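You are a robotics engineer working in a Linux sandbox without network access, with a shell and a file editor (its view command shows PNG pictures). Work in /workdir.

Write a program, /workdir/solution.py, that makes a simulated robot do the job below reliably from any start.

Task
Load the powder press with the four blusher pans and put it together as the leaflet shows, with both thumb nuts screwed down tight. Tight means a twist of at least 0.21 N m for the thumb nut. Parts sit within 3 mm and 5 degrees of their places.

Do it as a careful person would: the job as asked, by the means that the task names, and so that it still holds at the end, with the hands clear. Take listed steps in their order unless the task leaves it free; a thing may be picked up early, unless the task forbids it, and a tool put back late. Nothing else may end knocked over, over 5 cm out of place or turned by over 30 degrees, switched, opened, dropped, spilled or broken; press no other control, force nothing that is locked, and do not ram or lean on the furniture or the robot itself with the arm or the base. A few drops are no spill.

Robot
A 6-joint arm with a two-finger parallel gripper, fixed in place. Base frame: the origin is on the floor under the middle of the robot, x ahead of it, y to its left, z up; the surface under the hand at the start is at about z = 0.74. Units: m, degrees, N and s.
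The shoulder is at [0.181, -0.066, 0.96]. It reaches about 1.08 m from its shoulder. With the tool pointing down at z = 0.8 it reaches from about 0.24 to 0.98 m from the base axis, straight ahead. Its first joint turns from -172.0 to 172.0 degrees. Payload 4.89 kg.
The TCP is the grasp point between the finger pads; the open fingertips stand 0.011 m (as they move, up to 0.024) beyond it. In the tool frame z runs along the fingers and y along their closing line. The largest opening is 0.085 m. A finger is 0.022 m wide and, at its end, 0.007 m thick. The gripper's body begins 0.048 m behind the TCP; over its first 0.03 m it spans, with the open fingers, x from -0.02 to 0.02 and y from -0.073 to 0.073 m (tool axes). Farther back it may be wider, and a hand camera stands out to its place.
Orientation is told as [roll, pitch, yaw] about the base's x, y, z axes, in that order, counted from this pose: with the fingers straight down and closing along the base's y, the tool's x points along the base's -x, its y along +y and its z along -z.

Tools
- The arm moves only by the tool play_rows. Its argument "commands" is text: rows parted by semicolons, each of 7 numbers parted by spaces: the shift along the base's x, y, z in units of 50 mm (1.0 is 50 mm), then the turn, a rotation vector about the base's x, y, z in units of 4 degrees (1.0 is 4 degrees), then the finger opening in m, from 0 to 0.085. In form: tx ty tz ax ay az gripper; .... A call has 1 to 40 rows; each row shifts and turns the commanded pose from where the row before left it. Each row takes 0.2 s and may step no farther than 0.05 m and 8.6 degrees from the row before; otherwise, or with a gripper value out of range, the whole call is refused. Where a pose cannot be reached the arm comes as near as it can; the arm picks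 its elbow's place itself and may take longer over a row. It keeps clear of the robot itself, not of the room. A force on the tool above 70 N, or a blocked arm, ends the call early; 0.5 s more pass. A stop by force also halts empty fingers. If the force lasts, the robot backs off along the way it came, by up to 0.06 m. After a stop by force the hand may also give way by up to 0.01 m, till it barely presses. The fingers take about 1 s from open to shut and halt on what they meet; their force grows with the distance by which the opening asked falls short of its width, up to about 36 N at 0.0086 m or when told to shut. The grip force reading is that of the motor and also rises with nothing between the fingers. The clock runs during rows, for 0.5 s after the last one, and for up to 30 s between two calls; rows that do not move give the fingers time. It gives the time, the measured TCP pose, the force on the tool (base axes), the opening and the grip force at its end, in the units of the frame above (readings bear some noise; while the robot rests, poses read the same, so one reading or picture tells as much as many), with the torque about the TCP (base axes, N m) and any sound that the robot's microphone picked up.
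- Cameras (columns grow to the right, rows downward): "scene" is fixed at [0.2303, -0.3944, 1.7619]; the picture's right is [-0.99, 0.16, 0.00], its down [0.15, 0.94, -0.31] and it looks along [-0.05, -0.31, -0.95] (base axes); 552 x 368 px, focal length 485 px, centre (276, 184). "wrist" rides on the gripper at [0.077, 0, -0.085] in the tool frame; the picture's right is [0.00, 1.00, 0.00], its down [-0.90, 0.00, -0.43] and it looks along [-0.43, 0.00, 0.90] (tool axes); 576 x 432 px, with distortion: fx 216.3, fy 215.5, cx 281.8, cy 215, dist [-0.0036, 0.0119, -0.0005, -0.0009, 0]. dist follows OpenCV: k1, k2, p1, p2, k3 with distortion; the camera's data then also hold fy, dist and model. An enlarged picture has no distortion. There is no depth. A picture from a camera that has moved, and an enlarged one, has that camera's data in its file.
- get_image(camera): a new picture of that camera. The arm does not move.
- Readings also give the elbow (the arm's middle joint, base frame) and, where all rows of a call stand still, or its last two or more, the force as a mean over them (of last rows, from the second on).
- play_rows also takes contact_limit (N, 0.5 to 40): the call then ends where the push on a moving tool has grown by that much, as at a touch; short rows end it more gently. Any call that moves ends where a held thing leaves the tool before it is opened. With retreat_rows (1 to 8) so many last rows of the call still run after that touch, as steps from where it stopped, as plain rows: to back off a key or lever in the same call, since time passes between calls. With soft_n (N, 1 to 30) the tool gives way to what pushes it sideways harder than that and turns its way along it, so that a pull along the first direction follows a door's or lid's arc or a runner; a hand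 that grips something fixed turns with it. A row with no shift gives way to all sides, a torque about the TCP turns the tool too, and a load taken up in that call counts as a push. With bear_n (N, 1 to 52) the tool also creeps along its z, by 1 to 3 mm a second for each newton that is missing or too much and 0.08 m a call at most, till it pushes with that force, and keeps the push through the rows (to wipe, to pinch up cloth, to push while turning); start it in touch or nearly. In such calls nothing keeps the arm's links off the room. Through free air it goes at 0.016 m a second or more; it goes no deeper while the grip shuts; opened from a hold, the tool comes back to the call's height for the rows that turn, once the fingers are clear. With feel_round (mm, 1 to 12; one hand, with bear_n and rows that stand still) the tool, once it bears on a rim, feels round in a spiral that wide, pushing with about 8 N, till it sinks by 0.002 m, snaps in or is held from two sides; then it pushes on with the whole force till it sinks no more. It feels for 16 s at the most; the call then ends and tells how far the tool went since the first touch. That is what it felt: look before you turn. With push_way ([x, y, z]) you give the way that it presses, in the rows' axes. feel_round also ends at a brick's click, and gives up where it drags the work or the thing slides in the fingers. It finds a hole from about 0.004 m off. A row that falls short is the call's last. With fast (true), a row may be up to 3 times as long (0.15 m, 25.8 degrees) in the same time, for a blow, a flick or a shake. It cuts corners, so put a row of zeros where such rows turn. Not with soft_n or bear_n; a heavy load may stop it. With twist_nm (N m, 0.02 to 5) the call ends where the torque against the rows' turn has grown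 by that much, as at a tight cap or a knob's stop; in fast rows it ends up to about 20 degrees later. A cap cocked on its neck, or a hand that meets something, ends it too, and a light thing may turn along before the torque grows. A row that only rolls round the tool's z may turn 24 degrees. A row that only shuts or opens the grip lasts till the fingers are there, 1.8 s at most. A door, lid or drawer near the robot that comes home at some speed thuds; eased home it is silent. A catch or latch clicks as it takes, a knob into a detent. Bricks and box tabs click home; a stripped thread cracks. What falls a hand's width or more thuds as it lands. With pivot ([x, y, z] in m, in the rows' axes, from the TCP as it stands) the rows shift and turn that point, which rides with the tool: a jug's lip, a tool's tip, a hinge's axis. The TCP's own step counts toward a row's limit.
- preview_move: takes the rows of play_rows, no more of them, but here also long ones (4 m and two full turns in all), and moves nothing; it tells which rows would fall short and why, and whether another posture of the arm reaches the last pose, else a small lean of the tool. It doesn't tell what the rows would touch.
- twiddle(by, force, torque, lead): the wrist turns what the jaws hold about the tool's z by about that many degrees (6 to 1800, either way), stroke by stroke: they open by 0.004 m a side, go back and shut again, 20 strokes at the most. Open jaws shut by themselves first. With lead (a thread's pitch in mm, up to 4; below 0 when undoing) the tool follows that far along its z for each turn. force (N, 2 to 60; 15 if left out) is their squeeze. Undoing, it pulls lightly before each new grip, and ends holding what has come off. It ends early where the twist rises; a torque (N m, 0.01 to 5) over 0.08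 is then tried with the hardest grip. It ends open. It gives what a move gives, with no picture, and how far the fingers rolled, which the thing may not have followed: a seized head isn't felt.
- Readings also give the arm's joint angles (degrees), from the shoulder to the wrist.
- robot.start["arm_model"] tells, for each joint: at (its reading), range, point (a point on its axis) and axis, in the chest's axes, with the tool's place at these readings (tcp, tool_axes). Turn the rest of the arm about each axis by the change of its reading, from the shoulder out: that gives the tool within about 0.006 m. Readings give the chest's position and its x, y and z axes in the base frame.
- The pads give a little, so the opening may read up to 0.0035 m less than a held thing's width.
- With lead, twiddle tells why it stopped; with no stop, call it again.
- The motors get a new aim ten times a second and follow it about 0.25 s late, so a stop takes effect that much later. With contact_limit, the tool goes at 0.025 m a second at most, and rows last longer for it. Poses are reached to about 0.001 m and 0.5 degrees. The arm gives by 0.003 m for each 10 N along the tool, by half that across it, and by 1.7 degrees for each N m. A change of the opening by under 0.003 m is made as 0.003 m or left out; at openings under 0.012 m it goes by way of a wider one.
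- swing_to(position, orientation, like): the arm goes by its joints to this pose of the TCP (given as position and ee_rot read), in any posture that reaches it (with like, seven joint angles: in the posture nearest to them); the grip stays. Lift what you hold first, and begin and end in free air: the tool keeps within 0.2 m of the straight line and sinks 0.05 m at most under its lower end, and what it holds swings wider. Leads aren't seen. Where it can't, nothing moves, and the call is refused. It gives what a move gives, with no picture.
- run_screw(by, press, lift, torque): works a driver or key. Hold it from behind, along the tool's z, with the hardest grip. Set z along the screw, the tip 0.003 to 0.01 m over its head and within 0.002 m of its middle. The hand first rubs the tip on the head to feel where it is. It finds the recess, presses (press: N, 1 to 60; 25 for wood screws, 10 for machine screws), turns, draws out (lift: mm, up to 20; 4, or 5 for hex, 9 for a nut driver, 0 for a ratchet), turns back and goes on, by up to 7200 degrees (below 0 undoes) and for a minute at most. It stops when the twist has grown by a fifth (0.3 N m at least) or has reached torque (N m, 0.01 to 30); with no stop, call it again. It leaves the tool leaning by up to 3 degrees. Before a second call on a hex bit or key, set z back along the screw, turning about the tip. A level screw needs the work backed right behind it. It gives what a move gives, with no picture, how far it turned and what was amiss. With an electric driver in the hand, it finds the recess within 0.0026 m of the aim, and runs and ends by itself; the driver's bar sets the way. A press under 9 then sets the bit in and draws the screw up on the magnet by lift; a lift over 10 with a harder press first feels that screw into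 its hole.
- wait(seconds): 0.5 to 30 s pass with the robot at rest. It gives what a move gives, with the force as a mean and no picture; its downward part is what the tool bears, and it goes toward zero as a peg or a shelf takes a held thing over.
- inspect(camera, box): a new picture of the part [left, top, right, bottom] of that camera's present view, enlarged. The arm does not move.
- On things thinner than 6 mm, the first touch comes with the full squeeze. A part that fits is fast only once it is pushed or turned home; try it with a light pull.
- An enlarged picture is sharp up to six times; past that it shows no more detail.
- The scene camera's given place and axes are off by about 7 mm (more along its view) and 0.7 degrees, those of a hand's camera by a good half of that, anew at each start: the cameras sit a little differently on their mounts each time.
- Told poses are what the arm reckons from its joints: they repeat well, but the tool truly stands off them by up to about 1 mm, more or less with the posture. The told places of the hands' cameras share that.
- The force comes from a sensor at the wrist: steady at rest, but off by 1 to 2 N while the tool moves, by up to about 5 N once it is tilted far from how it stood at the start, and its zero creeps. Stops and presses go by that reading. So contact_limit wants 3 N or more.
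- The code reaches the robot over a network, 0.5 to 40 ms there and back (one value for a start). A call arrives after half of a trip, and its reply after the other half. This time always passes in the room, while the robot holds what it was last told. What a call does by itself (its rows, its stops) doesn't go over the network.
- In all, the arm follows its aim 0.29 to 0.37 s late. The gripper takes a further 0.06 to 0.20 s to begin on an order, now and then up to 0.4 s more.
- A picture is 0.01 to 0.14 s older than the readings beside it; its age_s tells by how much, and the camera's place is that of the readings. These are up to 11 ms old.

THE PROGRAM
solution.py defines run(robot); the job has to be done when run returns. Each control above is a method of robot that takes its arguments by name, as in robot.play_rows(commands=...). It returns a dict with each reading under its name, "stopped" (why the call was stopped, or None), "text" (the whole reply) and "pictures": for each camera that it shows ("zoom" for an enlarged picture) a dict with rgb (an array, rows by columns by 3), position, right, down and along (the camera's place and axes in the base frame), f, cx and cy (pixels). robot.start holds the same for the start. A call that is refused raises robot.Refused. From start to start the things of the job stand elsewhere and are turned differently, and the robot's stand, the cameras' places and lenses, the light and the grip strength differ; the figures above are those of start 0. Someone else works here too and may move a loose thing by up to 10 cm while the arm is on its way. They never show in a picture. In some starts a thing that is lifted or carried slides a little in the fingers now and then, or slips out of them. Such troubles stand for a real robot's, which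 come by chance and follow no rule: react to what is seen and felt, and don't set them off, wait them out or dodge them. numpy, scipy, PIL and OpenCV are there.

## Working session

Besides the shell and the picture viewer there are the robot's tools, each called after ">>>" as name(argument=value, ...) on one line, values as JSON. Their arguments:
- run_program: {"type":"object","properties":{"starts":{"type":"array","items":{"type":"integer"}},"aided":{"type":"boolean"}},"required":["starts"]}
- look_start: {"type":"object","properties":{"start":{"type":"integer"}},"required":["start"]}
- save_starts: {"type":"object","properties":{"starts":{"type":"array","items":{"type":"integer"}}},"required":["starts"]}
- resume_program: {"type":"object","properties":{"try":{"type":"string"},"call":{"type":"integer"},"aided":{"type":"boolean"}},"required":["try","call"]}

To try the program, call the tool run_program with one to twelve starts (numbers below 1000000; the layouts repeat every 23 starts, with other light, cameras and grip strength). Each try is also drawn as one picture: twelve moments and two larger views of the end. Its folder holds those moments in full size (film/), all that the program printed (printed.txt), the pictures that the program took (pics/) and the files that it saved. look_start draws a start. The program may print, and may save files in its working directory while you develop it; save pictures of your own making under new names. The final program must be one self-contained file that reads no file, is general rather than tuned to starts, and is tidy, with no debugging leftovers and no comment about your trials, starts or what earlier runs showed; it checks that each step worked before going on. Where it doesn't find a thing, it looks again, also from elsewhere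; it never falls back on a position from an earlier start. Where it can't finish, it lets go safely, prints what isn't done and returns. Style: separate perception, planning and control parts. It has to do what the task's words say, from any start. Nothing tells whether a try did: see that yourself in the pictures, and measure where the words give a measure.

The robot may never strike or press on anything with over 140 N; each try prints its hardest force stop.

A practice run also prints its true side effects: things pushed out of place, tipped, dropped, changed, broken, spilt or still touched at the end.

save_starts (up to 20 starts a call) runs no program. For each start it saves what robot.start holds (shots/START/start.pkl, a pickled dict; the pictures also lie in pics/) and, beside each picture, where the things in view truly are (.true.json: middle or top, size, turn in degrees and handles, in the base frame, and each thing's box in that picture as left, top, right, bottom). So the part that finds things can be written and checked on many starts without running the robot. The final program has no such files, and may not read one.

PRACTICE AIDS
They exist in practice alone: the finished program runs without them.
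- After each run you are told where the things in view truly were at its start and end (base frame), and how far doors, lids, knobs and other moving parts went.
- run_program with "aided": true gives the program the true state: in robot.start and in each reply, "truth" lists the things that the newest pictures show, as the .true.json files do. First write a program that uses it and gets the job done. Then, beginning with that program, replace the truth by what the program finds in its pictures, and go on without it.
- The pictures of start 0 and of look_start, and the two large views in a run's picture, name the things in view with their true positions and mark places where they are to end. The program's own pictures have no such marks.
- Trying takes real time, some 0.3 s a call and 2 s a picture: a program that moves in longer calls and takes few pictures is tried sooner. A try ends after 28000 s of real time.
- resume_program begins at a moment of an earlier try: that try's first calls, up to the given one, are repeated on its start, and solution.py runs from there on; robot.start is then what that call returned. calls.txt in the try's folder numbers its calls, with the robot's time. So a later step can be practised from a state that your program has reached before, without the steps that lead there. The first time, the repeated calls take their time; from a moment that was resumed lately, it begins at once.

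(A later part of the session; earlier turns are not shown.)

```bash
cd /workdir; cat faults.py stress.py tmp/drops.py | head -150; ls shots | tr '\n' ' '
```

```text
# ---- injected troubles (development only)
P_DROP, P_CATCH, P_WEDGE, P_RIM = 0.06, 0.3, 0.2, 0.08
RNG = [None]; COUNT = dict(drop=0)
def tweak(job): RNG[0] = np.random.default_rng(int(R_[0].start['pictures']['scene']['rgb'].astype(int).sum()) + 1)
def fault(w): say('@@ FAULT', w); NOTES.append('@' + w)
_travel = Pilot.travel
def travel(self, goal, then=()):
    arm, rng = self.arm, RNG[0]
    if arm.held and arm.held.kind is not BASE and apart(arm.aim.p, goal.p) > 30 and COUNT['drop'] < 3 and rng.random() < P_DROP:
        path = self.route(goal, then)
        if path:
            poses = along([arm.aim, *path], 20, 8); cut = rng.integers(1, len(poses) + 1)
            arm.play(poses[:cut]); COUNT['drop'] += 1
            fault('drop %s at %s' % (arm.held.kind.name, self.scene.press.pose.local((arm.pose @ arm.held.pose).p).round()))
            arm.opening = min(arm.width + 6, 85); arm.play((poses[cut:cut + 5] + [poses[-1]] * 0) or [arm.aim]); arm.fingers(arm.opening); arm.lose_grip()
    return _travel(self, goal, then)
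Pilot.travel = travel
_lower = Job.lower_plate; SEEN = set()
def lower_plate(self, centre):
    global NUDGES
    arm, kind, r, keep = self.arm, self.arm.held.kind, RNG[0].random(), NUDGES
    first = kind not in SEEN; SEEN.add(kind)
    if first and r < P_WEDGE and kind is not BAR:
        fault('wedge ' + kind.name); place = self.plate_seatings(centre)[0]
        place = place @ flat((88, 0, 0), 0.55) @ Pose((-88, 0, 0)); sh = STUD_STEP + kind.height / 2 - centre[2]
        arm.creep(place.shifted(UP * (sh + 4)) @ arm.held.pose.inverse(), 6); arm.creep(place.shifted(UP * (sh - 7)) @ arm.held.pose.inverse(), 6)
        self.lookout.check_hand(); return
    if first and r < P_WEDGE + P_CATCH:
        fault('catch ' + kind.name); NUDGES = ((0.9, 1.1),) + NUDGES
    try: _lower(self, centre)
    finally: NUDGES = keep
Job.lower_plate = lower_plate
_insert = Job.insert
def insert(self, centre):
    arm, kind = self.arm, self.arm.held.kind
    if kind is not NUT and RNG[0].random() < P_RIM:
        entry = entry_height(kind, centre); a = RNG[0].uniform(0, 6.28); off = {PAN: 2.2, PUNCH: 2.5, SLEEVE: 4, WASHER: 3}[kind] * np.array([np.cos(a), np.sin(a), 0])
        fault('rim ' + kind.name); place = self.handler.carry(seatings(self.scene.press, arm.held, centre), entry + 14)
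        arm.creep(place.shifted(off + UP * (entry - 1)) @ arm.held.pose.inverse(), 4); return
    _insert(self, centre)
Job.insert = insert


def stress(self):
    arm, sc = self.arm, self.scene
    kind, centre = sc.to_do[0]
    def recover(again):
        self.lookout.refind_press(); self.lookout.search(kind); self.fetch(kind, centre)
    self.persist(lambda again: recover(1) if again else self.fetch(kind, centre))
    for x, y, h, yaw, roll in DROPS:
        R = sc.board.R @ rotation(UP * yaw) @ rotation((roll, 0, 0)); flip = FLIP if arm.held.pose.z[2] > 0 else Pose()
        try:
            ok = self.pilot.go(Pose(sc.spot(x, y, h), R) @ flat((0, 0, 0), t) @ flip @ arm.held.pose.inverse() for t in (0, 180))
            if not ok: say('@@ no way to drop', x, y); continue
            arm.fingers(arm.width + 12); arm.held = None
        except Trouble: pass
        self.pilot.rise(40); self.arm.picture((0, 0, *WRIST_SIZE))
        say('@@ DROP', x, y, h, yaw, roll, [(np.round(sc.board.local(1000 * np.array(t['centre']))), t['tilt'], t['yaw']) for t in R_[0].truth if t['name'] == kind.name])
        t0 = R_[0].last['t']
        self.persist(recover); NOTES.append('ok %d s' % (R_[0].last['t'] - t0))
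    while sc.to_do[0][0] is kind:
        def rest(again):
            if again: return self.fit_next(True)
            self.bring_plate(centre); self.lower_plate(centre); arm.let_go(max(arm.opening, arm.width + 9), 70); self.finish(kind, centre, True)
        self.persist(rest)
Job.do = stress
DROPS = [(0, -85, 60, 0, 0), (0, -33, 110, 0, 0), (0, -20, 110, 0, 0), (0, -10, 110, 0, 0), (0, 0, 110, 0, 0), (0, 10, 110, 0, 0), (0, 55, 110, 0, 0),
         (20, 170, 40, 0, 65), (0, -124, 50, 0, 0), (30, 5, 110, 15, 0)]
0 1 10 11 12 13 14 143 15 16 161 162 163 164 165 166 167 168 169 17 170 171 172 18 184 185 186 187 188 189 19 190 191 192 193 194 195 2 20 207 208 209 21 210 211 212 213 214 215 216 217 218 22 230 231 232 233 234 235 236 237 238 239 240 241 253 254 255 256 257 258 259 260 261 262 263 3 4 5 6 7 8 9 
```

```bash
cd /workdir && wc -l src/*.py && cat build.sh && cat src/a_model.py
```

```text
  393 src/a_model.py
  422 src/b_vision.py
  332 src/c_plan.py
  185 src/d_arm.py
  632 src/e_job.py
 1964 total
#!/bin/bash
# build.sh [driver.py]: concatenates the sources (and a development driver) into solution.py
cd /workdir; cat src/[a-e]_*.py "$@" > solution.py; python3 -m py_compile solution.py
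"""Load the powder press with four blusher pans and screw it together.

Sections: geometry, the kit's parts, perception, planning, control and the job.
Lengths are in millimetres and angles in degrees; metres appear only at the robot's interface.
"""
import contextlib
import itertools
from dataclasses import dataclass, replace

import cv2
import numpy as np
from scipy.optimize import least_squares
from scipy.spatial.transform import Rotation

# ======================================================================== geometry

EYE = np.eye(3)
UP = EYE[2]


def unit(v):
    return v / np.maximum(np.linalg.norm(v, axis=-1, keepdims=True), 1e-9)


def wrap(angle):
    return (angle + 180.0) % 360.0 - 180.0


def rotation(vector):
    return Rotation.from_rotvec(vector, degrees=True).as_matrix()


def rotation_vector(matrix):
    return Rotation.from_matrix(matrix).as_rotvec(degrees=True)


def heading(v):
    return np.degrees(np.arctan2(v[1], v[0]))


def angle_between(a, b):
    return np.degrees(np.arccos(np.clip(unit(a) @ unit(b), -1.0, 1.0)))


def apart(a, b):
    """Distance between two points seen from above."""
    return np.hypot(a[0] - b[0], a[1] - b[1])


def grid(*axes):
    return np.stack(np.meshgrid(*axes, indexing='ij'), -1).reshape(-1, len(axes))


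class Pose:
    """A rigid placement: origin p and axes R (as columns)."""

    def __init__(self, p=(0, 0, 0), R=EYE):
        self.p, self.R = np.array(p, float), np.array(R, float)
        self.x, self.y, self.z = self.R.T

    def __matmul__(self, other):
        return Pose(self.apply(other.p), self.R @ other.R)

    def apply(self, points):
        return np.asarray(points) @ self.R.T + self.p

    def local(self, points):
        return (points - self.p) @ self.R

    def inverse(self):
        return Pose(-self.p @ self.R, self.R.T)

    def shifted(self, shift):
        return Pose(self.p + shift, self.R)

    def turned(self, vector):
        return Pose(self.p, rotation(vector) @ self.R)

    def at_height(self, z):
        return Pose((*self.p[:2], z), self.R)


def flat(p, yaw=0.0):
    return Pose(p, rotation(UP * yaw))


FLIP = Pose(R=rotation((180, 0, 0)))
ON_ITS_SIDE = Pose(R=rotation((0, 90, 0)))


@dataclass
class Solid:
    """A box, or a cylinder along its own z, given by its centre pose and half sizes."""
    pose: Pose
    half: np.ndarray
    round: bool = False

    def placed(self, pose):
        return Solid(pose @ self.pose, self.half, self.round)

    def distance(self, points):
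        """Signed distance of points from the surface."""
        q = self.pose.local(points)
        if self.round:
            out = np.stack([np.hypot(q[..., 0], q[..., 1]), abs(q[..., 2])], -1) - self.half[1:]
        else:
            out = abs(q) - self.half
        return np.linalg.norm(np.maximum(out, 0), axis=-1) + np.minimum(out.max(-1), 0)

    def hides(self, points, eye):
        """Which points lie behind this solid as seen from eye; a chamfer's depth is let pass."""
        start = self.pose.local(points)
        way = unit(self.pose.local(eye) - start) + 1e-9
        half = self.half - 0.05
        ends = np.stack([(-half - start) / way, (half - start) / way])
        enter, leave = ends.min(0).max(-1), ends.max(0).min(-1)
        if self.round:
            a, b = (way[:, :2] ** 2).sum(1), (way * start)[:, :2].sum(1)
            root = np.sqrt(np.maximum(b * b - a * ((start[:, :2] ** 2).sum(1) - half[0] ** 2), 0))
            enter, leave = np.maximum(enter, (-b - root) / a), np.minimum(leave, (-b + root) / a)
        return (leave > enter) & (leave > 1.5) & (enter < np.linalg.norm(eye - points, axis=1))

    def surface(self, step):
        """Points spread over the surface."""
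        x, y, z = (np.linspace(-h, h, int(2 * h / step) + 2) for h in self.half)
        points = grid(x, y, z)
        points = points[(abs(points) > self.half - 1e-6).any(1)]
        if self.round:
            points[:, :2] = unit(points[:, :2]) * abs(points[:, :2]).max(1, keepdims=True)
        return self.pose.apply(points)


def box(xs, ys, zs):
    spans = np.array([xs, ys, zs], float)
    return Solid(Pose(spans.mean(1)), abs(spans[:, 1] - spans[:, 0]) / 2)


def block(length, width, height):
    return Solid(Pose(), np.array([length, width, height]) / 2)


def drum(diameter, bottom, top, x=0.0):
    return Solid(Pose((x, 0, (bottom + top) / 2)), np.array([diameter, diameter, top - bottom]) / 2, True)


def ring(diameter, z, x=0.0):
    """Points and tangents (side by side in rows of six) of a level circle."""
    a = np.linspace(0, 2 * np.pi, 4 * int(3 + diameter / 5), endpoint=False)
    cos, sin = np.cos(a), np.sin(a)
    return np.stack([x + cos * diameter / 2, sin * diameter / 2, 0 * a + z, -sin, cos, 0 * a], 1)


def line(start, end, step):
    start, end = np.array(start, float), np.array(end, float)
    count = max(3, int(np.linalg.norm(end - start) / step))
    points = start + np.outer((np.arange(count) + 0.5) / count, end - start)
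    return np.hstack([points, np.tile(unit(end - start), (count, 1))])


def outline(length, width, z, step=6.0):
    corners = [(sx * length / 2, sy * width / 2, z) for sx, sy in ((1, 1), (-1, 1), (-1, -1), (1, -1))]
    return np.vstack([line(a, b, step) for a, b in zip(corners, corners[1:] + corners[:1])])


# ======================================================================== the kit's parts

@dataclass(eq=False)
class Kind:
    """The shape of a part, about the centre of its body; the first solid is the one to grip."""
    name: str
    height: float
    solids: list
    marks: list                 # rims that show in a picture
    colour: str
    depth: float = 0.0          # how far below the top the fingertips reach in a grip
    squeeze: float = 6.0        # by how much the opening asked falls short of its width
    stand: float = 0.0          # height of the holder on which it is laid out
    either_way: bool = False    # whether its two ends are alike

    def __post_init__(self):
        self.marks = np.vstack(self.marks)
        self.round = self.solids[0].round
        self.length, self.width = 2 * self.solids[0].half[:2]

    def edges(self, eye):
        """Points and tangents of its rims and of its round sides' outlines as seen from eye."""
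        edges = [self.marks]
        for solid in self.solids:
            (x, y, _), radius = eye - solid.pose.p, solid.half[0]
            if solid.round and solid.half[2] > 3 and np.hypot(x, y) > 2 * radius:
                for side in (-1, 1):
                    swing = np.arctan2(y, x) + side * np.arccos(radius / np.hypot(x, y))
                    middle = solid.pose.p + radius * np.array([np.cos(swing), np.sin(swing), 0])
                    edges.append(line(middle - UP * solid.half[2], middle + UP * solid.half[2], 3.0))
        return np.vstack(edges)

    def plus(self, kind, centre):
        """This shape with another one fitted to it."""
        return replace(self, solids=self.solids + [solid.placed(Pose(centre)) for solid in kind.solids],
                       marks=[self.marks, kind.marks + (*centre, 0, 0, 0)])


POCKETS = (-54.0, -18.0, 18.0, 54.0)
STUDS = (-88.0, 88.0)
STUD_STEP, STUD_TIP = 48.0, 73.0    # over the middle of the base
THREAD_PITCH = 1.25


def plate(name, width, height, pocket, colour, depth):
    holes = [(x, 11.0) for x in STUDS] + [(x, pocket) for x in POCKETS if pocket]
    marks = [outline(200, width, height / 2), outline(200, width, -height / 2)]
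    marks += [ring(d + 2 * c, height / 2 - 0.9 + c, x) for x, d in holes for c in (0, 0.9)]
    return Kind(name, height, [block(200, width, height)], marks, colour, depth, 8, stand=10, either_way=True)


BOARD = Kind('board', 9, [block(700, 270, 9)], [outline(700, 270, 4.5, 12)], 'wood')
LEAFLET = Kind('leaflet', 4, [block(428, 316, 5)], [outline(420, 308, 2, 12)], 'white')
BASE = Kind('press base', 16,
            [block(216, 72, 16)] + [drum(10, 8, STUD_STEP, x) for x in STUDS]
            + [drum(8, STUD_STEP, STUD_TIP, x) for x in STUDS],
            [outline(214, 70, 8), outline(216, 72, -7)]
            + [ring(d, z, x) for x in STUDS for d, z in ((6.1, STUD_TIP), (8, STUD_TIP - 1))],
            'steel', depth=12, squeeze=20)
NEST = plate('nest plate', 52, 4, 27.1, 'black', depth=5)
GUIDE = plate('guide plate', 52, 12, 25.7, 'teal', depth=9)
BAR = plate('pressure bar', 26, 12, None, 'red', depth=9)
PAN = Kind('blusher pan', 4.5, [drum(26.2, -2.25, 2.25)],
           [ring(26.1, 2.25), ring(24.8, 2.1), ring(26.1, -2.25)], 'red', depth=4.6, squeeze=5, stand=12)
PUNCH = Kind('punch', 30, [drum(24.6, -15, 15)],
             [ring(d, s * z) for s in (-1, 1) for d, z in ((22.7, 15), (24.6, 14), (24.6, 0.9))], 'white',
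             depth=13, either_way=True)
SLEEVE = Kind('stop sleeve', 20, [drum(18, -10, 10)],
              [ring(d, s * 9.8) for s in (-1, 1) for d in (17.3, 12.15)], 'brass', depth=12, either_way=True)
WASHER = Kind('thick washer', 4, [drum(22, -2, 2)],
              [ring(21.4, 2), ring(10.5, 2), ring(9, 1.3), ring(22, -1.6)], 'steel',
              depth=4.8, stand=12, either_way=True)
NUT = Kind('thumb nut', 18, [drum(32, -3, 9), drum(16, -9, -3)],
           [ring(30.4, 9), ring(32, 8.2), ring(8.6, 9), ring(32, -2.2), ring(15, -9), ring(8.6, -9)],
           'black', depth=13)
SMALL_KINDS = (PAN, PUNCH, SLEEVE, WASHER, NUT)

# The leaflet's steps: each part, and where its centre ends in the frame of the base.
STEPS = ([(NEST, (0, 0, 10))] + [(PAN, (x, 0, 10.25)) for x in POCKETS] + [(GUIDE, (0, 0, 18))]
         + [(PUNCH, (x, 0, 27.7)) for x in POCKETS] + [(SLEEVE, (x, 0, 34)) for x in STUDS]
         + [(BAR, (0, 0, 50))] + [(WASHER, (x, 0, 58)) for x in STUDS] + [(NUT, (x, 0, 69)) for x in STUDS])


def entry_height(kind, centre):
    """How far over its seat a part meets the rim of its pocket or the tip of its stud."""
    rim = {PAN: 12.0, PUNCH: 24.0}.get(kind, STUD_TIP)
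    return rim + kind.height / 2 - centre[2]


@dataclass(eq=False)
class Part:
    kind: Kind
    pose: Pose
    score: float = 0.0      # how well its edges matched the pictures

    def solids(self):
        return [solid.placed(self.pose) for solid in self.kind.solids]

    def outline(self):
        return self.pose.apply(self.kind.marks[:, :3])

    @property
    def lying(self):
        return abs(self.pose.z[2]) < 0.7

    @property
    def upright(self):
        return self.pose.z[2] > 0.7 or (self.kind.either_way and not self.lying)


# ======================================================================== the bench

PAN_STANDS = [(x, 5.0) for x in (144.0, 196.0, 248.0, 300.0)]
WASHER_STANDS = [(-208.0, 80.0), (208.0, 80.0)]
RACKS = {NEST: (225.0, -70.0), GUIDE: (-225.0, -70.0), BAR: (0.0, -105.0)}
WORK_PLACE = (0.0, 30.0)
SPARE_PLACES = ((40.0, 90.0), (130.0, 90.0), (-50.0, 90.0))
LEAFLET_PLACE = Pose((0, -218, 130), rotation((-62, 0, 0)))


class Scene:
    """What is known of the bench. The board's x runs along it, its y away from the leaflet."""

    def __init__(self):
        self.board = self.leaflet = None
        self.press = None           # the base with what has been fitted to it
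        self.parts = []             # the press and the loose parts
        self.to_do = list(STEPS)

    @property
    def table(self):
        return self.board.p[2] - BOARD.height / 2

    def spot(self, x, y, height=0.0):
        """A point given along and across the board and by its height over the board's top."""
        return self.board.apply((x, y, BOARD.height / 2 + height))

    def margin(self, points):
        """How far inside the board's edge points lie."""
        return (BOARD.solids[0].half - abs(self.board.local(points)))[..., :2].min(-1)

    def decks(self, kind, point, margin):
        """The heights of the flat faces over or under a point: the press's and, for small parts, the plates'."""
        solids = [solid for part in self.parts if kind.round or part is self.press for solid in part.solids()]
        return [solid.pose.p[2] + solid.half[2] for solid in solids
                if not solid.round and (abs(solid.pose.local(point)) < solid.half + margin)[:2].all()]

    def ground(self, kind, point):
        """The height of what lies under a part of this kind at a point."""
        bench = self.table + BOARD.height * (self.margin(point) > 0)
        return max([bench] + [deck for deck in self.decks(kind, point, 0) if deck < point[2] + 3])

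    def levels(self, kind, point):
        """The heights on which a small part of this kind may rest near a point."""
        margin, local = self.margin(point), self.board.local(point)
        stands = {PAN: PAN_STANDS, WASHER: WASHER_STANDS}.get(kind, [])
        return ([self.table] * int(margin < 20) + [self.table + BOARD.height] * int(margin > -20)
                + [self.table + BOARD.height + kind.stand] * any(apart(local, s) < 25 for s in stands)
                + self.decks(kind, point, 8))

    def support(self, plate):
        """The height on which a level plate rests: that of the highest fixture under it."""
        points = plate.solids()[0].surface(5)
        return max(solid.pose.p[2] + solid.half[2] for solid in self.furniture()[:2] + self.holders()
                   if (abs(solid.pose.local(points)) < solid.half)[:, :2].all(1).any())

    def furniture(self):
        """Table, board, wall, and the leaflet with the prop behind it."""
        top = BOARD.height / 2
        solids = [box((-1500, 1500), (-1500, 1500), (-top - 200, -top)), BOARD.solids[0],
                  box((-1500, 1500), (-600, -330), (-top, 900))]
        leaflet = Solid(self.leaflet.pose @ Pose(-100 * UP), self.leaflet.half + 100 * UP)
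        return [solid.placed(self.board) for solid in solids] + [leaflet]

    def holders(self):
        """The pedestals and risers on which pans, washers and plates are laid out."""
        solids = [drum(20, 0, 12).placed(Pose((x, y, 0))) for x, y in PAN_STANDS]
        solids += [solid.placed(Pose((x, y, 0))) for x, y in WASHER_STANDS
                   for solid in (drum(18, 0, 12), drum(7, 12, 16))]
        solids += [box((x + dx - 6, x + dx + 6), (y - kind.width / 2 - 3, y + kind.width / 2 + 3), (0, 10))
                   for kind, (x, y) in RACKS.items() for dx in (-65, 65)]
        return [solid.placed(Pose(self.spot(0, 0), self.board.R)) for solid in solids]

    def solids(self, without=()):
        return [solid for part in self.parts if part not in without for solid in part.solids()]

    def obstacles(self, without=()):
        return self.furniture() + self.holders() + self.solids(without)

    def loose(self, kind):
        return [part for part in self.parts if part.kind is kind]

    def needed(self, kind):
        return sum(step[0] is kind for step in self.to_do)

    def seat(self, centre):
        return self.press.pose @ Pose(centre)

    def in_press(self, point):
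        """Whether a point lies in the press or in something that has been fitted to it."""
        return bool(self.press) and any(solid.distance(point) < 3 * solid.round for solid in self.press.solids())

    def tick_off(self, kind, centre):
        self.press.kind = self.press.kind.plus(kind, centre)
        self.to_do.remove((kind, centre))


# ======================================================================== the hand

TOOL_DOWN = np.diag([-1.0, 1.0, -1.0])
CAMERA_MOUNT = Pose((77, 0, -85), rotation((0, -25.45, 0)) @ rotation((0, 0, 90)))
FINGER_HALF = 11.0


def finger_reach(opening):
    """How far the fingertips stand beyond the TCP."""
    return np.interp(opening, (0, 18, 26, 34, 52, 72, 85), (24.0, 24.3, 24.0, 23.2, 20.8, 15.5, 10.8))


def hand_solids(opening):
    """Boxes round the fingers, the gripper, the wrist and the camera, in the tool frame."""
    tip, gap = finger_reach(opening), opening / 2
    fingers = [((-FINGER_HALF, FINGER_HALF), 8, (tip - 18, tip)),
               ((-14, 14), 17, (tip - 38, tip - 18)),
               ((-20, 20), 33, (tip - 60, tip - 38)),
               ((-20, 20), min(49, 75 - gap), (-78, tip - 60))]
    return ([box(xs, (s * gap, s * (gap + thick)), zs) for xs, thick, zs in fingers for s in (-1, 1)]
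            + [box((-20, 20), (-45, 45), (-78, -48)), box((-42, 42), (-48, 48), (-190, -78)),
               drum(124, -300, -190), box((45, 108), (-25, 25), (-125, -66))])
```

```bash
cd /workdir && cat src/b_vision.py | head -520
```

```text
# ======================================================================== perception

WRIST_SIZE, WRIST_CENTRE, WRIST_FOCAL = np.array([576, 432]), np.array([282, 215]), 216.0
FAINT_EDGE = 0.035          # step in log brightness at which an edge counts half
SURE, CLEAR = 0.33, 0.45    # scores from which a fit is believed, and from which it needs no second opinion


def camera_axes(picture):
    return Rotation.from_matrix(np.array([picture[axis] for axis in ('right', 'down', 'along')]).T).as_matrix()


def edge_field(tone):
    """For each pixel the edge's direction, as a doubled angle, times its strength from 0 to 1."""
    gx, gy = (cv2.Sobel(tone, cv2.CV_32F, *d) / 4 for d in ((1, 0), (0, 1)))
    xx, yy, xy = (gx * gx).mean(2), (gy * gy).mean(2), (gx * gy).mean(2)
    return np.dstack([xx - yy, 2 * xy]) / (xx + yy + (2 * FAINT_EDGE) ** 2)[..., None]


class View:
    """A picture with the pose of its camera and the solids that stand in its way."""

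    def __init__(self, picture, camera, screens=()):
        self.rgb = picture['rgb'].astype(np.float32)
        self.camera, self.screens = camera, list(screens)
        self.f = picture['f']
        self.centre = np.array([picture['cx'], picture['cy']]) - 0.5
        self.size = np.array(self.rgb.shape[1::-1])
        self.tone = np.log(cv2.GaussianBlur(self.rgb, (0, 0), 0.8) + 25)
        self._grain = {}

    def project(self, points):
        q = self.camera.local(points)
        return self.centre + self.f * q[..., :2] / np.maximum(q[..., 2:], 1.0)

    def pixel(self, point):
        """The length that one pixel covers at a point."""
        return max(self.camera.local(point)[2], 30.0) / self.f

    def sample(self, image, points, border=cv2.BORDER_REPLICATE):
        """Values of an image at a two-dimensional array of points."""
        return cv2.remap(image, self.project(points).astype(np.float32), None, cv2.INTER_LINEAR,
                         borderMode=border)

    def shows(self, point, margin):
        """Whether anything within the margin of a point lies in the picture."""
        return (abs(self.project(point) - self.size / 2) < self.size / 2 + margin / self.pixel(point)).all()

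    def sees(self, points, solids=()):
        uv = self.project(points)
        seen = ((uv > 3) & (uv < self.size - 4)).all(1)
        solids, middle = [*self.screens, *solids], points.mean(0)
        if solids:
            ray, offsets = self.camera.p - middle, np.array([solid.pose.p for solid in solids]) - middle
            off_ray = offsets - np.outer(np.clip(offsets @ ray / (ray @ ray), 0, 1), ray)
            sizes = np.linalg.norm([solid.half for solid in solids], axis=1)
            near = np.linalg.norm(off_ray, axis=1) < sizes + np.linalg.norm(points - middle, axis=1).max()
            for solid in itertools.compress(solids, near):
                seen[seen] = ~solid.hides(points[seen], self.camera.p)
        return seen

    def grain(self, blur):
        """The picture's edge field, thinned to lines that are then spread over `blur` pixels."""
        blur = max(round(2 * blur) / 2, 1.0)
        if blur not in self._grain:
            slopes = (np.int16(1000 * cv2.Sobel(self.tone, cv2.CV_32F, *d)) for d in ((1, 0), (0, 1)))
            crests = cv2.Canny(*slopes, 1, 1, L2gradient=True) > 0
            field = 2.5 * blur * cv2.GaussianBlur(edge_field(self.tone) * crests[..., None], (0, 0), blur)
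            self._grain[blur] = field / np.maximum(np.linalg.norm(field, axis=2, keepdims=True), 1)
        return self._grain[blur]


def visible_edges(part, view, screens=()):
    """Points and tangents, in the base frame, of the part's edges that the view shows."""
    edges = part.kind.edges(part.pose.local(view.camera.p))
    points, tangents = part.pose.apply(edges[:, :3]), edges[:, 3:] @ part.pose.R.T
    seen = view.sees(points, [*part.solids(), *screens])
    return points[seen], tangents[seen]


def edge_offsets(view, points, tangents, spread):
    """Search across each model edge: the search directions, the offsets found and their weights."""
    normals = unit(np.cross(tangents, points - view.camera.p))
    pixel = view.pixel(points.mean(0))
    spread = max(spread, 0.9 * pixel)
    steps = np.arange(-int(3 * spread / pixel) - 2, int(3 * spread / pixel) + 3) * pixel
    across = points[:, None] + steps[:, None] * normals[:, None]
    strips = [view.sample(view.tone, across + k * pixel * tangents[:, None]) for k in (-1.5, 0, 1.5)]
    tones = sum(strips) / 3
    slope = np.sqrt(((tones[:, 2:] - tones[:, :-2]) ** 2).mean(2))
    askew = ((strips[2] - strips[0]) ** 2).mean(2)[:, 2:-2]
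    before, here, after = slope[:, :-2], slope[:, 1:-1], slope[:, 2:]
    peaks = (here > before) & (here >= after)
    places = steps[2:-2] + pixel * np.clip((after - before) / (2 * (2 * here - before - after) + 1e-6), -1, 1)
    strengths = np.maximum(here ** 2 - askew, 0) / (here ** 2 + askew + FAINT_EDGE ** 2)
    weights = peaks * strengths * np.exp(-0.5 * (places / spread) ** 2)
    offsets = (weights ** 2 * places).sum(1) / ((weights ** 2).sum(1) + 1e-9)
    return normals, offsets, weights.max(1), spread


def freedom(shift, rise, tilt, yaw):
    """The motions that a fit may make, as columns scaled by how far each is expected to go."""
    return np.diag([shift, shift, rise, tilt, tilt, yaw]).astype(float)


RESTING, LEANING = freedom(3, 1.5, 2, 6), freedom(3, 3, 9, 3)


def refine(part, views, motions, screens=(), spreads=(1.2, 0.8, 0.5, 0.35, 0.25, 0.25)):
    """Move the part until its edges lie on those in the pictures; returns it with its score."""
    part, gone = Part(part.kind, part.pose), np.zeros(motions.shape[1])
    for spread in spreads:
        normal, right, matches = np.eye(len(gone)), -gone, []
        for view in views:
            points, tangents = visible_edges(part, view, screens)
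            if len(points) < 6:
                continue
            normals, offsets, weights, used = edge_offsets(view, points, tangents, spread)
            slopes = np.hstack([normals, np.radians(np.cross(points - part.pose.p, normals))]) @ motions
            weighted = slopes.T * weights / (2 * used) ** 2
            normal, right = normal + weighted @ slopes, right + weighted @ offsets
            matches.append(weights)
        if not matches:
            return Part(part.kind, part.pose)
        step = np.linalg.solve(normal, right)
        gone, move = gone + step, motions @ step
        part.pose = part.pose.shifted(move[:3]).turned(move[3:])
        matches = np.concatenate(matches)
        part.score = matches.sum() / (len(matches) + 5) - min(0.004 * gone @ gone, 0.15)
    return part


def sweep(part, views, shifts, blur, screens=()):
    """How well the part's edges agree with the pictures at each of many shifts."""
    total, count = np.zeros(len(shifts)), 5
    for view in views:
        points, tangents = visible_edges(part, view, screens)
        if len(points) < 6:
            continue
        keep = slice(None, None, 1 + len(points) // 150)
        points, tangents = points[keep], tangents[keep]
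        dx, dy = unit(view.project(points + 0.1 * tangents) - view.project(points)).T
        field = view.sample(view.grain(blur / view.pixel(part.pose.p)), points + shifts[:, None],
                            cv2.BORDER_CONSTANT)
        total += field[..., 0] @ (dy * dy - dx * dx) - field[..., 1] @ (2 * dx * dy)
        count += len(points)
    return total / count


def locate(guesses, views, reach, motions, screens=(), tries=2):
    """The best fit near any of the guessed parts, each searched up to `reach` sideways."""
    step = max(reach / 14, 0.7)
    span = np.arange(-int(reach / step), int(reach / step) + 1) * step
    shifts = grid(span, span, [0.0])
    found = []
    for guess in guesses:
        agreement = sweep(guess, views, shifts, 0.6 * step, screens)
        best = agreement.argmax()
        found.append((agreement[best], Part(guess.kind, guess.pose.shifted(shifts[best]))))
    found.sort(key=lambda pair: -pair[0])
    spreads = (max(step, 1.0), 0.8, 0.5, 0.35, 0.25, 0.25)
    return max((refine(part, views, motions, screens, spreads) for _, part in found[:tries]),
               key=lambda part: part.score)


class Chart:
    """The edges that a view shows, laid onto a level square round a point."""

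    def __init__(self, view, centre, reach, step, screens=()):
        span = np.arange(-reach, reach, step)
        self.step = step
        self.points = centre + np.dstack([*np.meshgrid(span, span), np.zeros((len(span),) * 2)])
        clear = np.ones(view.rgb.shape[:2], np.float32)
        for solid in (*view.screens, *screens):
            shadow = np.clip(view.project(solid.surface(solid.half.max() / 4)), -1e4, 1e4)
            cv2.fillConvexPoly(clear, cv2.convexHull(shadow.astype(np.int32)), 0)
        clear = cv2.erode(view.sample(clear, self.points, cv2.BORDER_CONSTANT), np.ones((5, 5)))
        self.field = edge_field(view.sample(view.tone, self.points)) * clear[..., None]

    def rectangles(self, kind, count):
        """The places where the four sides of a box-shaped part show best."""
        field = cv2.GaussianBlur(self.field, (0, 0), 1.2)
        pad = int(kind.length / self.step)
        size, found = len(field), []
        for yaw in np.arange(0, 180, np.degrees(3 * self.step / kind.length) * 1.5):
            turned = np.radians(2 * yaw)
            across = np.pad(field @ np.float32([np.cos(turned), np.sin(turned)]), pad)
            edges = outline(kind.length, kind.width, 0, kind.length / 20)
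            cells = np.rint(flat((0, 0, 0), yaw).apply(edges[:, :3]) / self.step).astype(int) + pad
            score = 1.0
            for way in ((1, 0), (-1, 0), (0, 1), (0, -1)):
                side = cells[edges[:, 3:5] @ way > 0.5]
                total = sum(across[y:y + size, x:x + size] for x, y, _ in side) / len(side)
                score = score * (np.maximum(total if way[1] else -total, 0) + 0.05)
            best = np.unravel_index(score.argmax(), score.shape)
            found.append((score[best], Part(kind, flat(self.points[best] - UP * kind.height / 2, yaw))))
        return [part for _, part in sorted(found, key=lambda pair: -pair[0])[:count]]

    def spots(self):
        """Places with edges in all directions, as round any small part."""
        blur = 8 / self.step
        roundness = (cv2.GaussianBlur(np.linalg.norm(self.field, axis=2), (0, 0), blur)
                     - np.linalg.norm(cv2.GaussianBlur(self.field, (0, 0), blur), axis=2))
        peaks = (roundness == cv2.dilate(roundness, np.ones((11, 11)))) & (roundness > 0.05)
        return list(self.points[peaks][np.argsort(-roundness[peaks])])


def colour_of(part, views, screens=()):
    """The part's redness, its yellowness and its brightness against its surroundings, as log ratios."""
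    kind, body = part.kind, part.kind.solids[0]
    face = Solid(body.pose, body.half * (0.85, 0.85, 1), body.round).placed(part.pose).surface(3)
    face = face[face[:, 2] > part.pose.p[2]]
    around = ring(kind.width + 30, 0) if kind.round else outline(kind.length + 50, kind.width + 50, 0)
    around = flat(part.pose.p, heading(part.pose.x)).apply(around[:, :3])
    found = []
    for view in views:
        seen = face[view.sees(face, screens)]
        if len(seen) > len(face) / 3:
            red, green, blue = np.median(view.sample(view.tone, seen[None])[0], axis=0)
            backdrop = np.median(view.sample(view.tone, around[None])[0, :, 1])
            found.append((red - green, green - blue, green - backdrop))
    return np.mean(found, axis=0) if found else np.full(3, np.nan)


def looks_right(part, views, screens=()):
    """Whether edges and colour bear out that the part is there."""
    if part.score < SURE:
        return False
    if len(part.kind.solids) > len(BASE.solids):
        return True
    red, yellow, bright = colour_of(part, views, screens)
    grey = abs(red) < 0.14 and yellow < 0.14
    return {'red': red > 0.25 and yellow < 0.35, 'teal': red < -0.22, 'brass': yellow > 0.3,
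            'black': grey and bright < -0.2, 'white': grey and bright > -0.1, 'steel': grey}[part.kind.colour]


def leanings(part):
    """The ways in which a level part may lean on something, with its lowest point as low as before."""
    if part.kind.round:
        turns = [tilt * unit(way) for tilt, size in ((18, 2), (40, 20)) for way in ring(size, 0)[::2, :3]]
    else:
        turns = [sign * np.array(turn) for sign in (-1, 1)
                 for turn in ((0, 4, 0), (0, 9, 0), (0, 16, 0), (12, 0, 0), (25, 0, 0), (42, 0, 0), (90, 0, 0))]
    for turn in turns:
        leant = Part(part.kind, part.pose.turned(part.pose.R @ turn))
        yield Part(part.kind, leant.pose.shifted(UP * (part.outline()[:, 2].min() - leant.outline()[:, 2].min())))


def attitudes(kind, point, levels):
    """Guesses at how a small part may rest at a point, in groups: standing, upside down, lying."""
    groups = [[Pose((*point[:2], level + kind.height / 2)) for level in levels]]
    if kind is NUT:
        groups.append([pose @ FLIP for pose in groups[0]])
    if kind.height > 10:
        groups.append([flat((*point[:2], level + kind.width / 2), yaw) @ ON_ITS_SIDE
                       for level in levels for yaw in range(0, 360 if kind is NUT else 180, 20)])
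    return [[Part(kind, pose) for pose in group] for group in groups]


def identify(scene, kinds, point, views, reach, screens=()):
    """The small part that best explains what the views show near a point, or None.

    Where only one kind is sought, it may also lean on something.
    """
    views = [view for view in views if view.shows(point, reach + 15)]
    groups = [group for kind in kinds for group in attitudes(kind, point, scene.levels(kind, point))]
    trials = [(group, RESTING) for group in sorted(groups, key=lambda group: group[0].lying)]
    if len(kinds) == 1:
        trials.append(([leant for part in groups[0] for leant in leanings(part)], LEANING))
    best = None
    for group, motions in trials:
        if best and best.score > 0.62 and abs(group[0].pose.z[2]) < 0.99:
            break
        part = locate(group, views, reach, motions, screens, tries=3)
        if part.lying and part.score > SURE / 2:
            turns = [Part(part.kind, part.pose.turned(UP * yaw)) for yaw in (*range(-12, 13, 4), 80, 90, 100)]
            part = locate(turns, views, 5, RESTING, screens, tries=3)
        part.score -= 0.03 * (motions is LEANING)
        if (not best or part.score > best.score) and looks_right(part, views, screens):
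            best = part
    return best


def find_board(view, height):
    """The board in a picture of the whole bench, turned so that its y points to the robot's side."""
    middle = view.camera.p + view.camera.z * (height - view.camera.p[2]) / view.camera.z[2]
    board = locate(Chart(view, middle, 700, 5).rectangles(BOARD, 3), [view], 15, freedom(5, 10, 0, 1))
    if board.pose.y @ board.pose.p > 0:
        board.pose = board.pose.turned(UP * 180)
    return board


def find_leaflet(scene, views):
    """Where along the back of the board the leaflet stands."""
    slide = np.zeros((6, 1))
    slide[:3, 0] = 10 * scene.board.x
    guesses = [Part(LEAFLET, (scene.board @ LEAFLET_PLACE).shifted(scene.board.x * x)) for x in range(-90, 91, 6)]
    best = max((refine(guess, views, slide, spreads=(4, 2)) for guess in guesses), key=lambda part: part.score)
    return best.solids()[0]


def find_long_part(scene, kind, wide, close):
    """The base or a plate, wherever it lies on the bench, or None."""
    guesses = scene.loose(kind)
    if kind in RACKS:
        guesses.append(Part(kind, Pose(scene.spot(*RACKS[kind], kind.stand + kind.height / 2), scene.board.R)))
    for view in wide:
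        for seen in Chart(view, scene.spot(0, 0, kind.height), 520, 2.5, [scene.leaflet]).rectangles(kind, 2):
            ray = seen.pose.p - view.camera.p
            rises = np.array([-BOARD.height, 0, kind.stand][:2 + bool(kind.stand)])
            guesses += [Part(kind, seen.pose.shifted(ray * rise / ray[2])) for rise in rises]
    found = [locate([guess], close, 14, freedom(4, 5, 1.5, 2)) for guess in guesses]
    if not any(part.score > 0.55 and looks_right(part, close) for part in found):
        found += [locate(list(leanings(guess)), close, 14, LEANING) for guess in guesses[::2]]
    return max((part for part in found if looks_right(part, close)), key=lambda part: part.score, default=None)


def distinct(parts):
    """The parts, surest first, without those that stand where a surer one does."""
    kept = []
    for part in sorted(parts, key=lambda part: -part.score):
        if all(apart(part.pose.p, other.pose.p) > 17 for other in kept):
            kept.append(part)
    return kept


def find_near(scene, kinds, spots, views):
    """The small parts near the spots, apart from those fitted to the press."""
    found, tried = [], []
    for spot in spots:
        if all(apart(spot, other) > 9 for other in tried) and all(apart(spot, part.pose.p) > 17 for part in found):
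            tried.append(spot)
            part = identify(scene, kinds, spot, views, 18, scene.solids())
            if part and not scene.in_press(part.pose.p):
                found.append(part)
    return found


def find_small_parts(scene, kinds, wide, close):
    """All parts of these kinds that the views show outside the things that the scene holds."""
    screens = [scene.leaflet, *scene.solids()]
    spots = [scene.spot(x, y) for x, y in PAN_STANDS + WASHER_STANDS]
    spots += [spot for view in wide for spot in Chart(view, scene.spot(0, 0, 10), 620, 2, screens).spots()]
    return find_near(scene, kinds, spots, close)


def find_at_seat(scene, kind, centre, views):
    """The part that sits in a seat or hangs over it, or None."""
    seat, screens, motions = scene.seat(centre), scene.press.solids(), freedom(1.5, 2, 4, 1)
    low = [Part(kind, seat.shifted(UP * dz)) for dz in (0, 2, 4)]
    found = [locate(low, views, 3, motions, screens, tries=3)]
    if found[0].score < 0.55 or not looks_right(found[0], views, screens):
        leans = 8 * ring(2, 0)[::3, :3] if kind.round else grid((-7, 0, 7), (-7, -3.5, 0, 3.5, 7), [0])
        high = [Part(kind, seat.shifted(UP * dz).turned(seat.R @ lean))
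                for dz in np.arange(2, entry_height(kind, centre) + 4, 2.5) for lean in [(0, 0, 0), *leans]]
        found.append(locate(high, views, 3, motions, screens, tries=6))
        if kind.round and found[1].score < 0.55:
            toppling = [Part(kind, seat.shifted(UP * dz).turned(22 * unit(way)))
                        for dz in np.arange(2, entry_height(kind, centre) + 6, 3) for way in ring(2, 0)[:, :3]]
            found.append(locate(toppling, views, 8, LEANING, screens, tries=6))
    return max((part for part in found if looks_right(part, views, screens)),
               key=lambda part: part.score, default=None)


def is_in_line(part, seat):
    """Whether the part's top stands so near to its seat's axis that open fingers can come down round it."""
    return apart(part.pose.apply(UP * part.kind.height / 2), seat.p) < 5


def is_seated(part, seat):
    return apart(part.pose.p, seat.p) < 2 and part.outline()[:, 2].max() < seat.p[2] + part.kind.height / 2 + 2.5


def find_in_hand(held, view):
    """How the held part sits in the fingers, which let it slide along their faces; None if it doesn't show."""
    tool = view.tool
    motions = np.kron(np.eye(2), tool.R) @ np.diag([3, 0.3, 3, 0.5, 5, 0.5])
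    expected = tool @ held.pose
    best = locate([Part(held.kind, expected)], [view], 3, motions)
    for swings in (range(-16, 17, 8), range(-60, 61, 6)):
        slid = locate([Part(held.kind, expected.shifted(tool.z * slide).turned(tool.y * swing))
                       for slide in (-3, 0, 3, 6, 9) for swing in swings], [view], 9, motions, tries=4)
        if slid.score > best.score + 0.04:
            best = slid
        if best.score > CLEAR:
            break
    return Part(held.kind, tool.inverse() @ best.pose, best.score) if best.score > SURE else None


def solve_mount(sightings):
    """The camera mount and plate pose that best explain the plate's fit in each view, and the mean miss."""
    first = sightings[0][1]
    corners = grid((-90, 0, 90), (-20, 20), [first.kind.height / 2])
    rays = [unit(view.camera.local(part.pose.apply(corners))) for view, part in sightings]

    def unpack(x):
        return CAMERA_MOUNT.shifted(x[:3]).turned(x[3:6]), first.pose.shifted(x[6:9]).turned(x[9:])

    def misses(x):
        mount, target = unpack(x)
        return np.concatenate([180 * (unit((view.tool @ mount).local(target.apply(corners))) - seen)
                               for (view, _), seen in zip(sightings, rays)], axis=None)

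    best = least_squares(lambda x: np.r_[misses(x), x[:3] / 30, x[3:6] / 3], np.zeros(12),
                         loss='soft_l1', f_scale=0.3).x
    return (*unpack(best), abs(misses(best)).mean())


def calibrate(views, plate):
    """The hand camera's true mount and the plate's pose from views all round it, or None."""
    for reach, rises in ((16, (-8, -4, 0, 4, 8)), (3, (0,))):
        guesses = [Part(plate.kind, plate.pose.shifted(UP * dz)) for dz in rises]
        sightings = [(view, locate(guesses, [view], reach, freedom(3, 4, 1, 1))) for view in views]
        sightings = [(view, part) for view, part in sightings if part.score > CLEAR]
        if len(sightings) < 6:
            return None
        mount, pose, miss = solve_mount(sightings)
        plate = Part(plate.kind, pose)
        for view in views:
            view.camera = view.tool @ mount
    return (mount, pose) if miss < 0.3 else None
```

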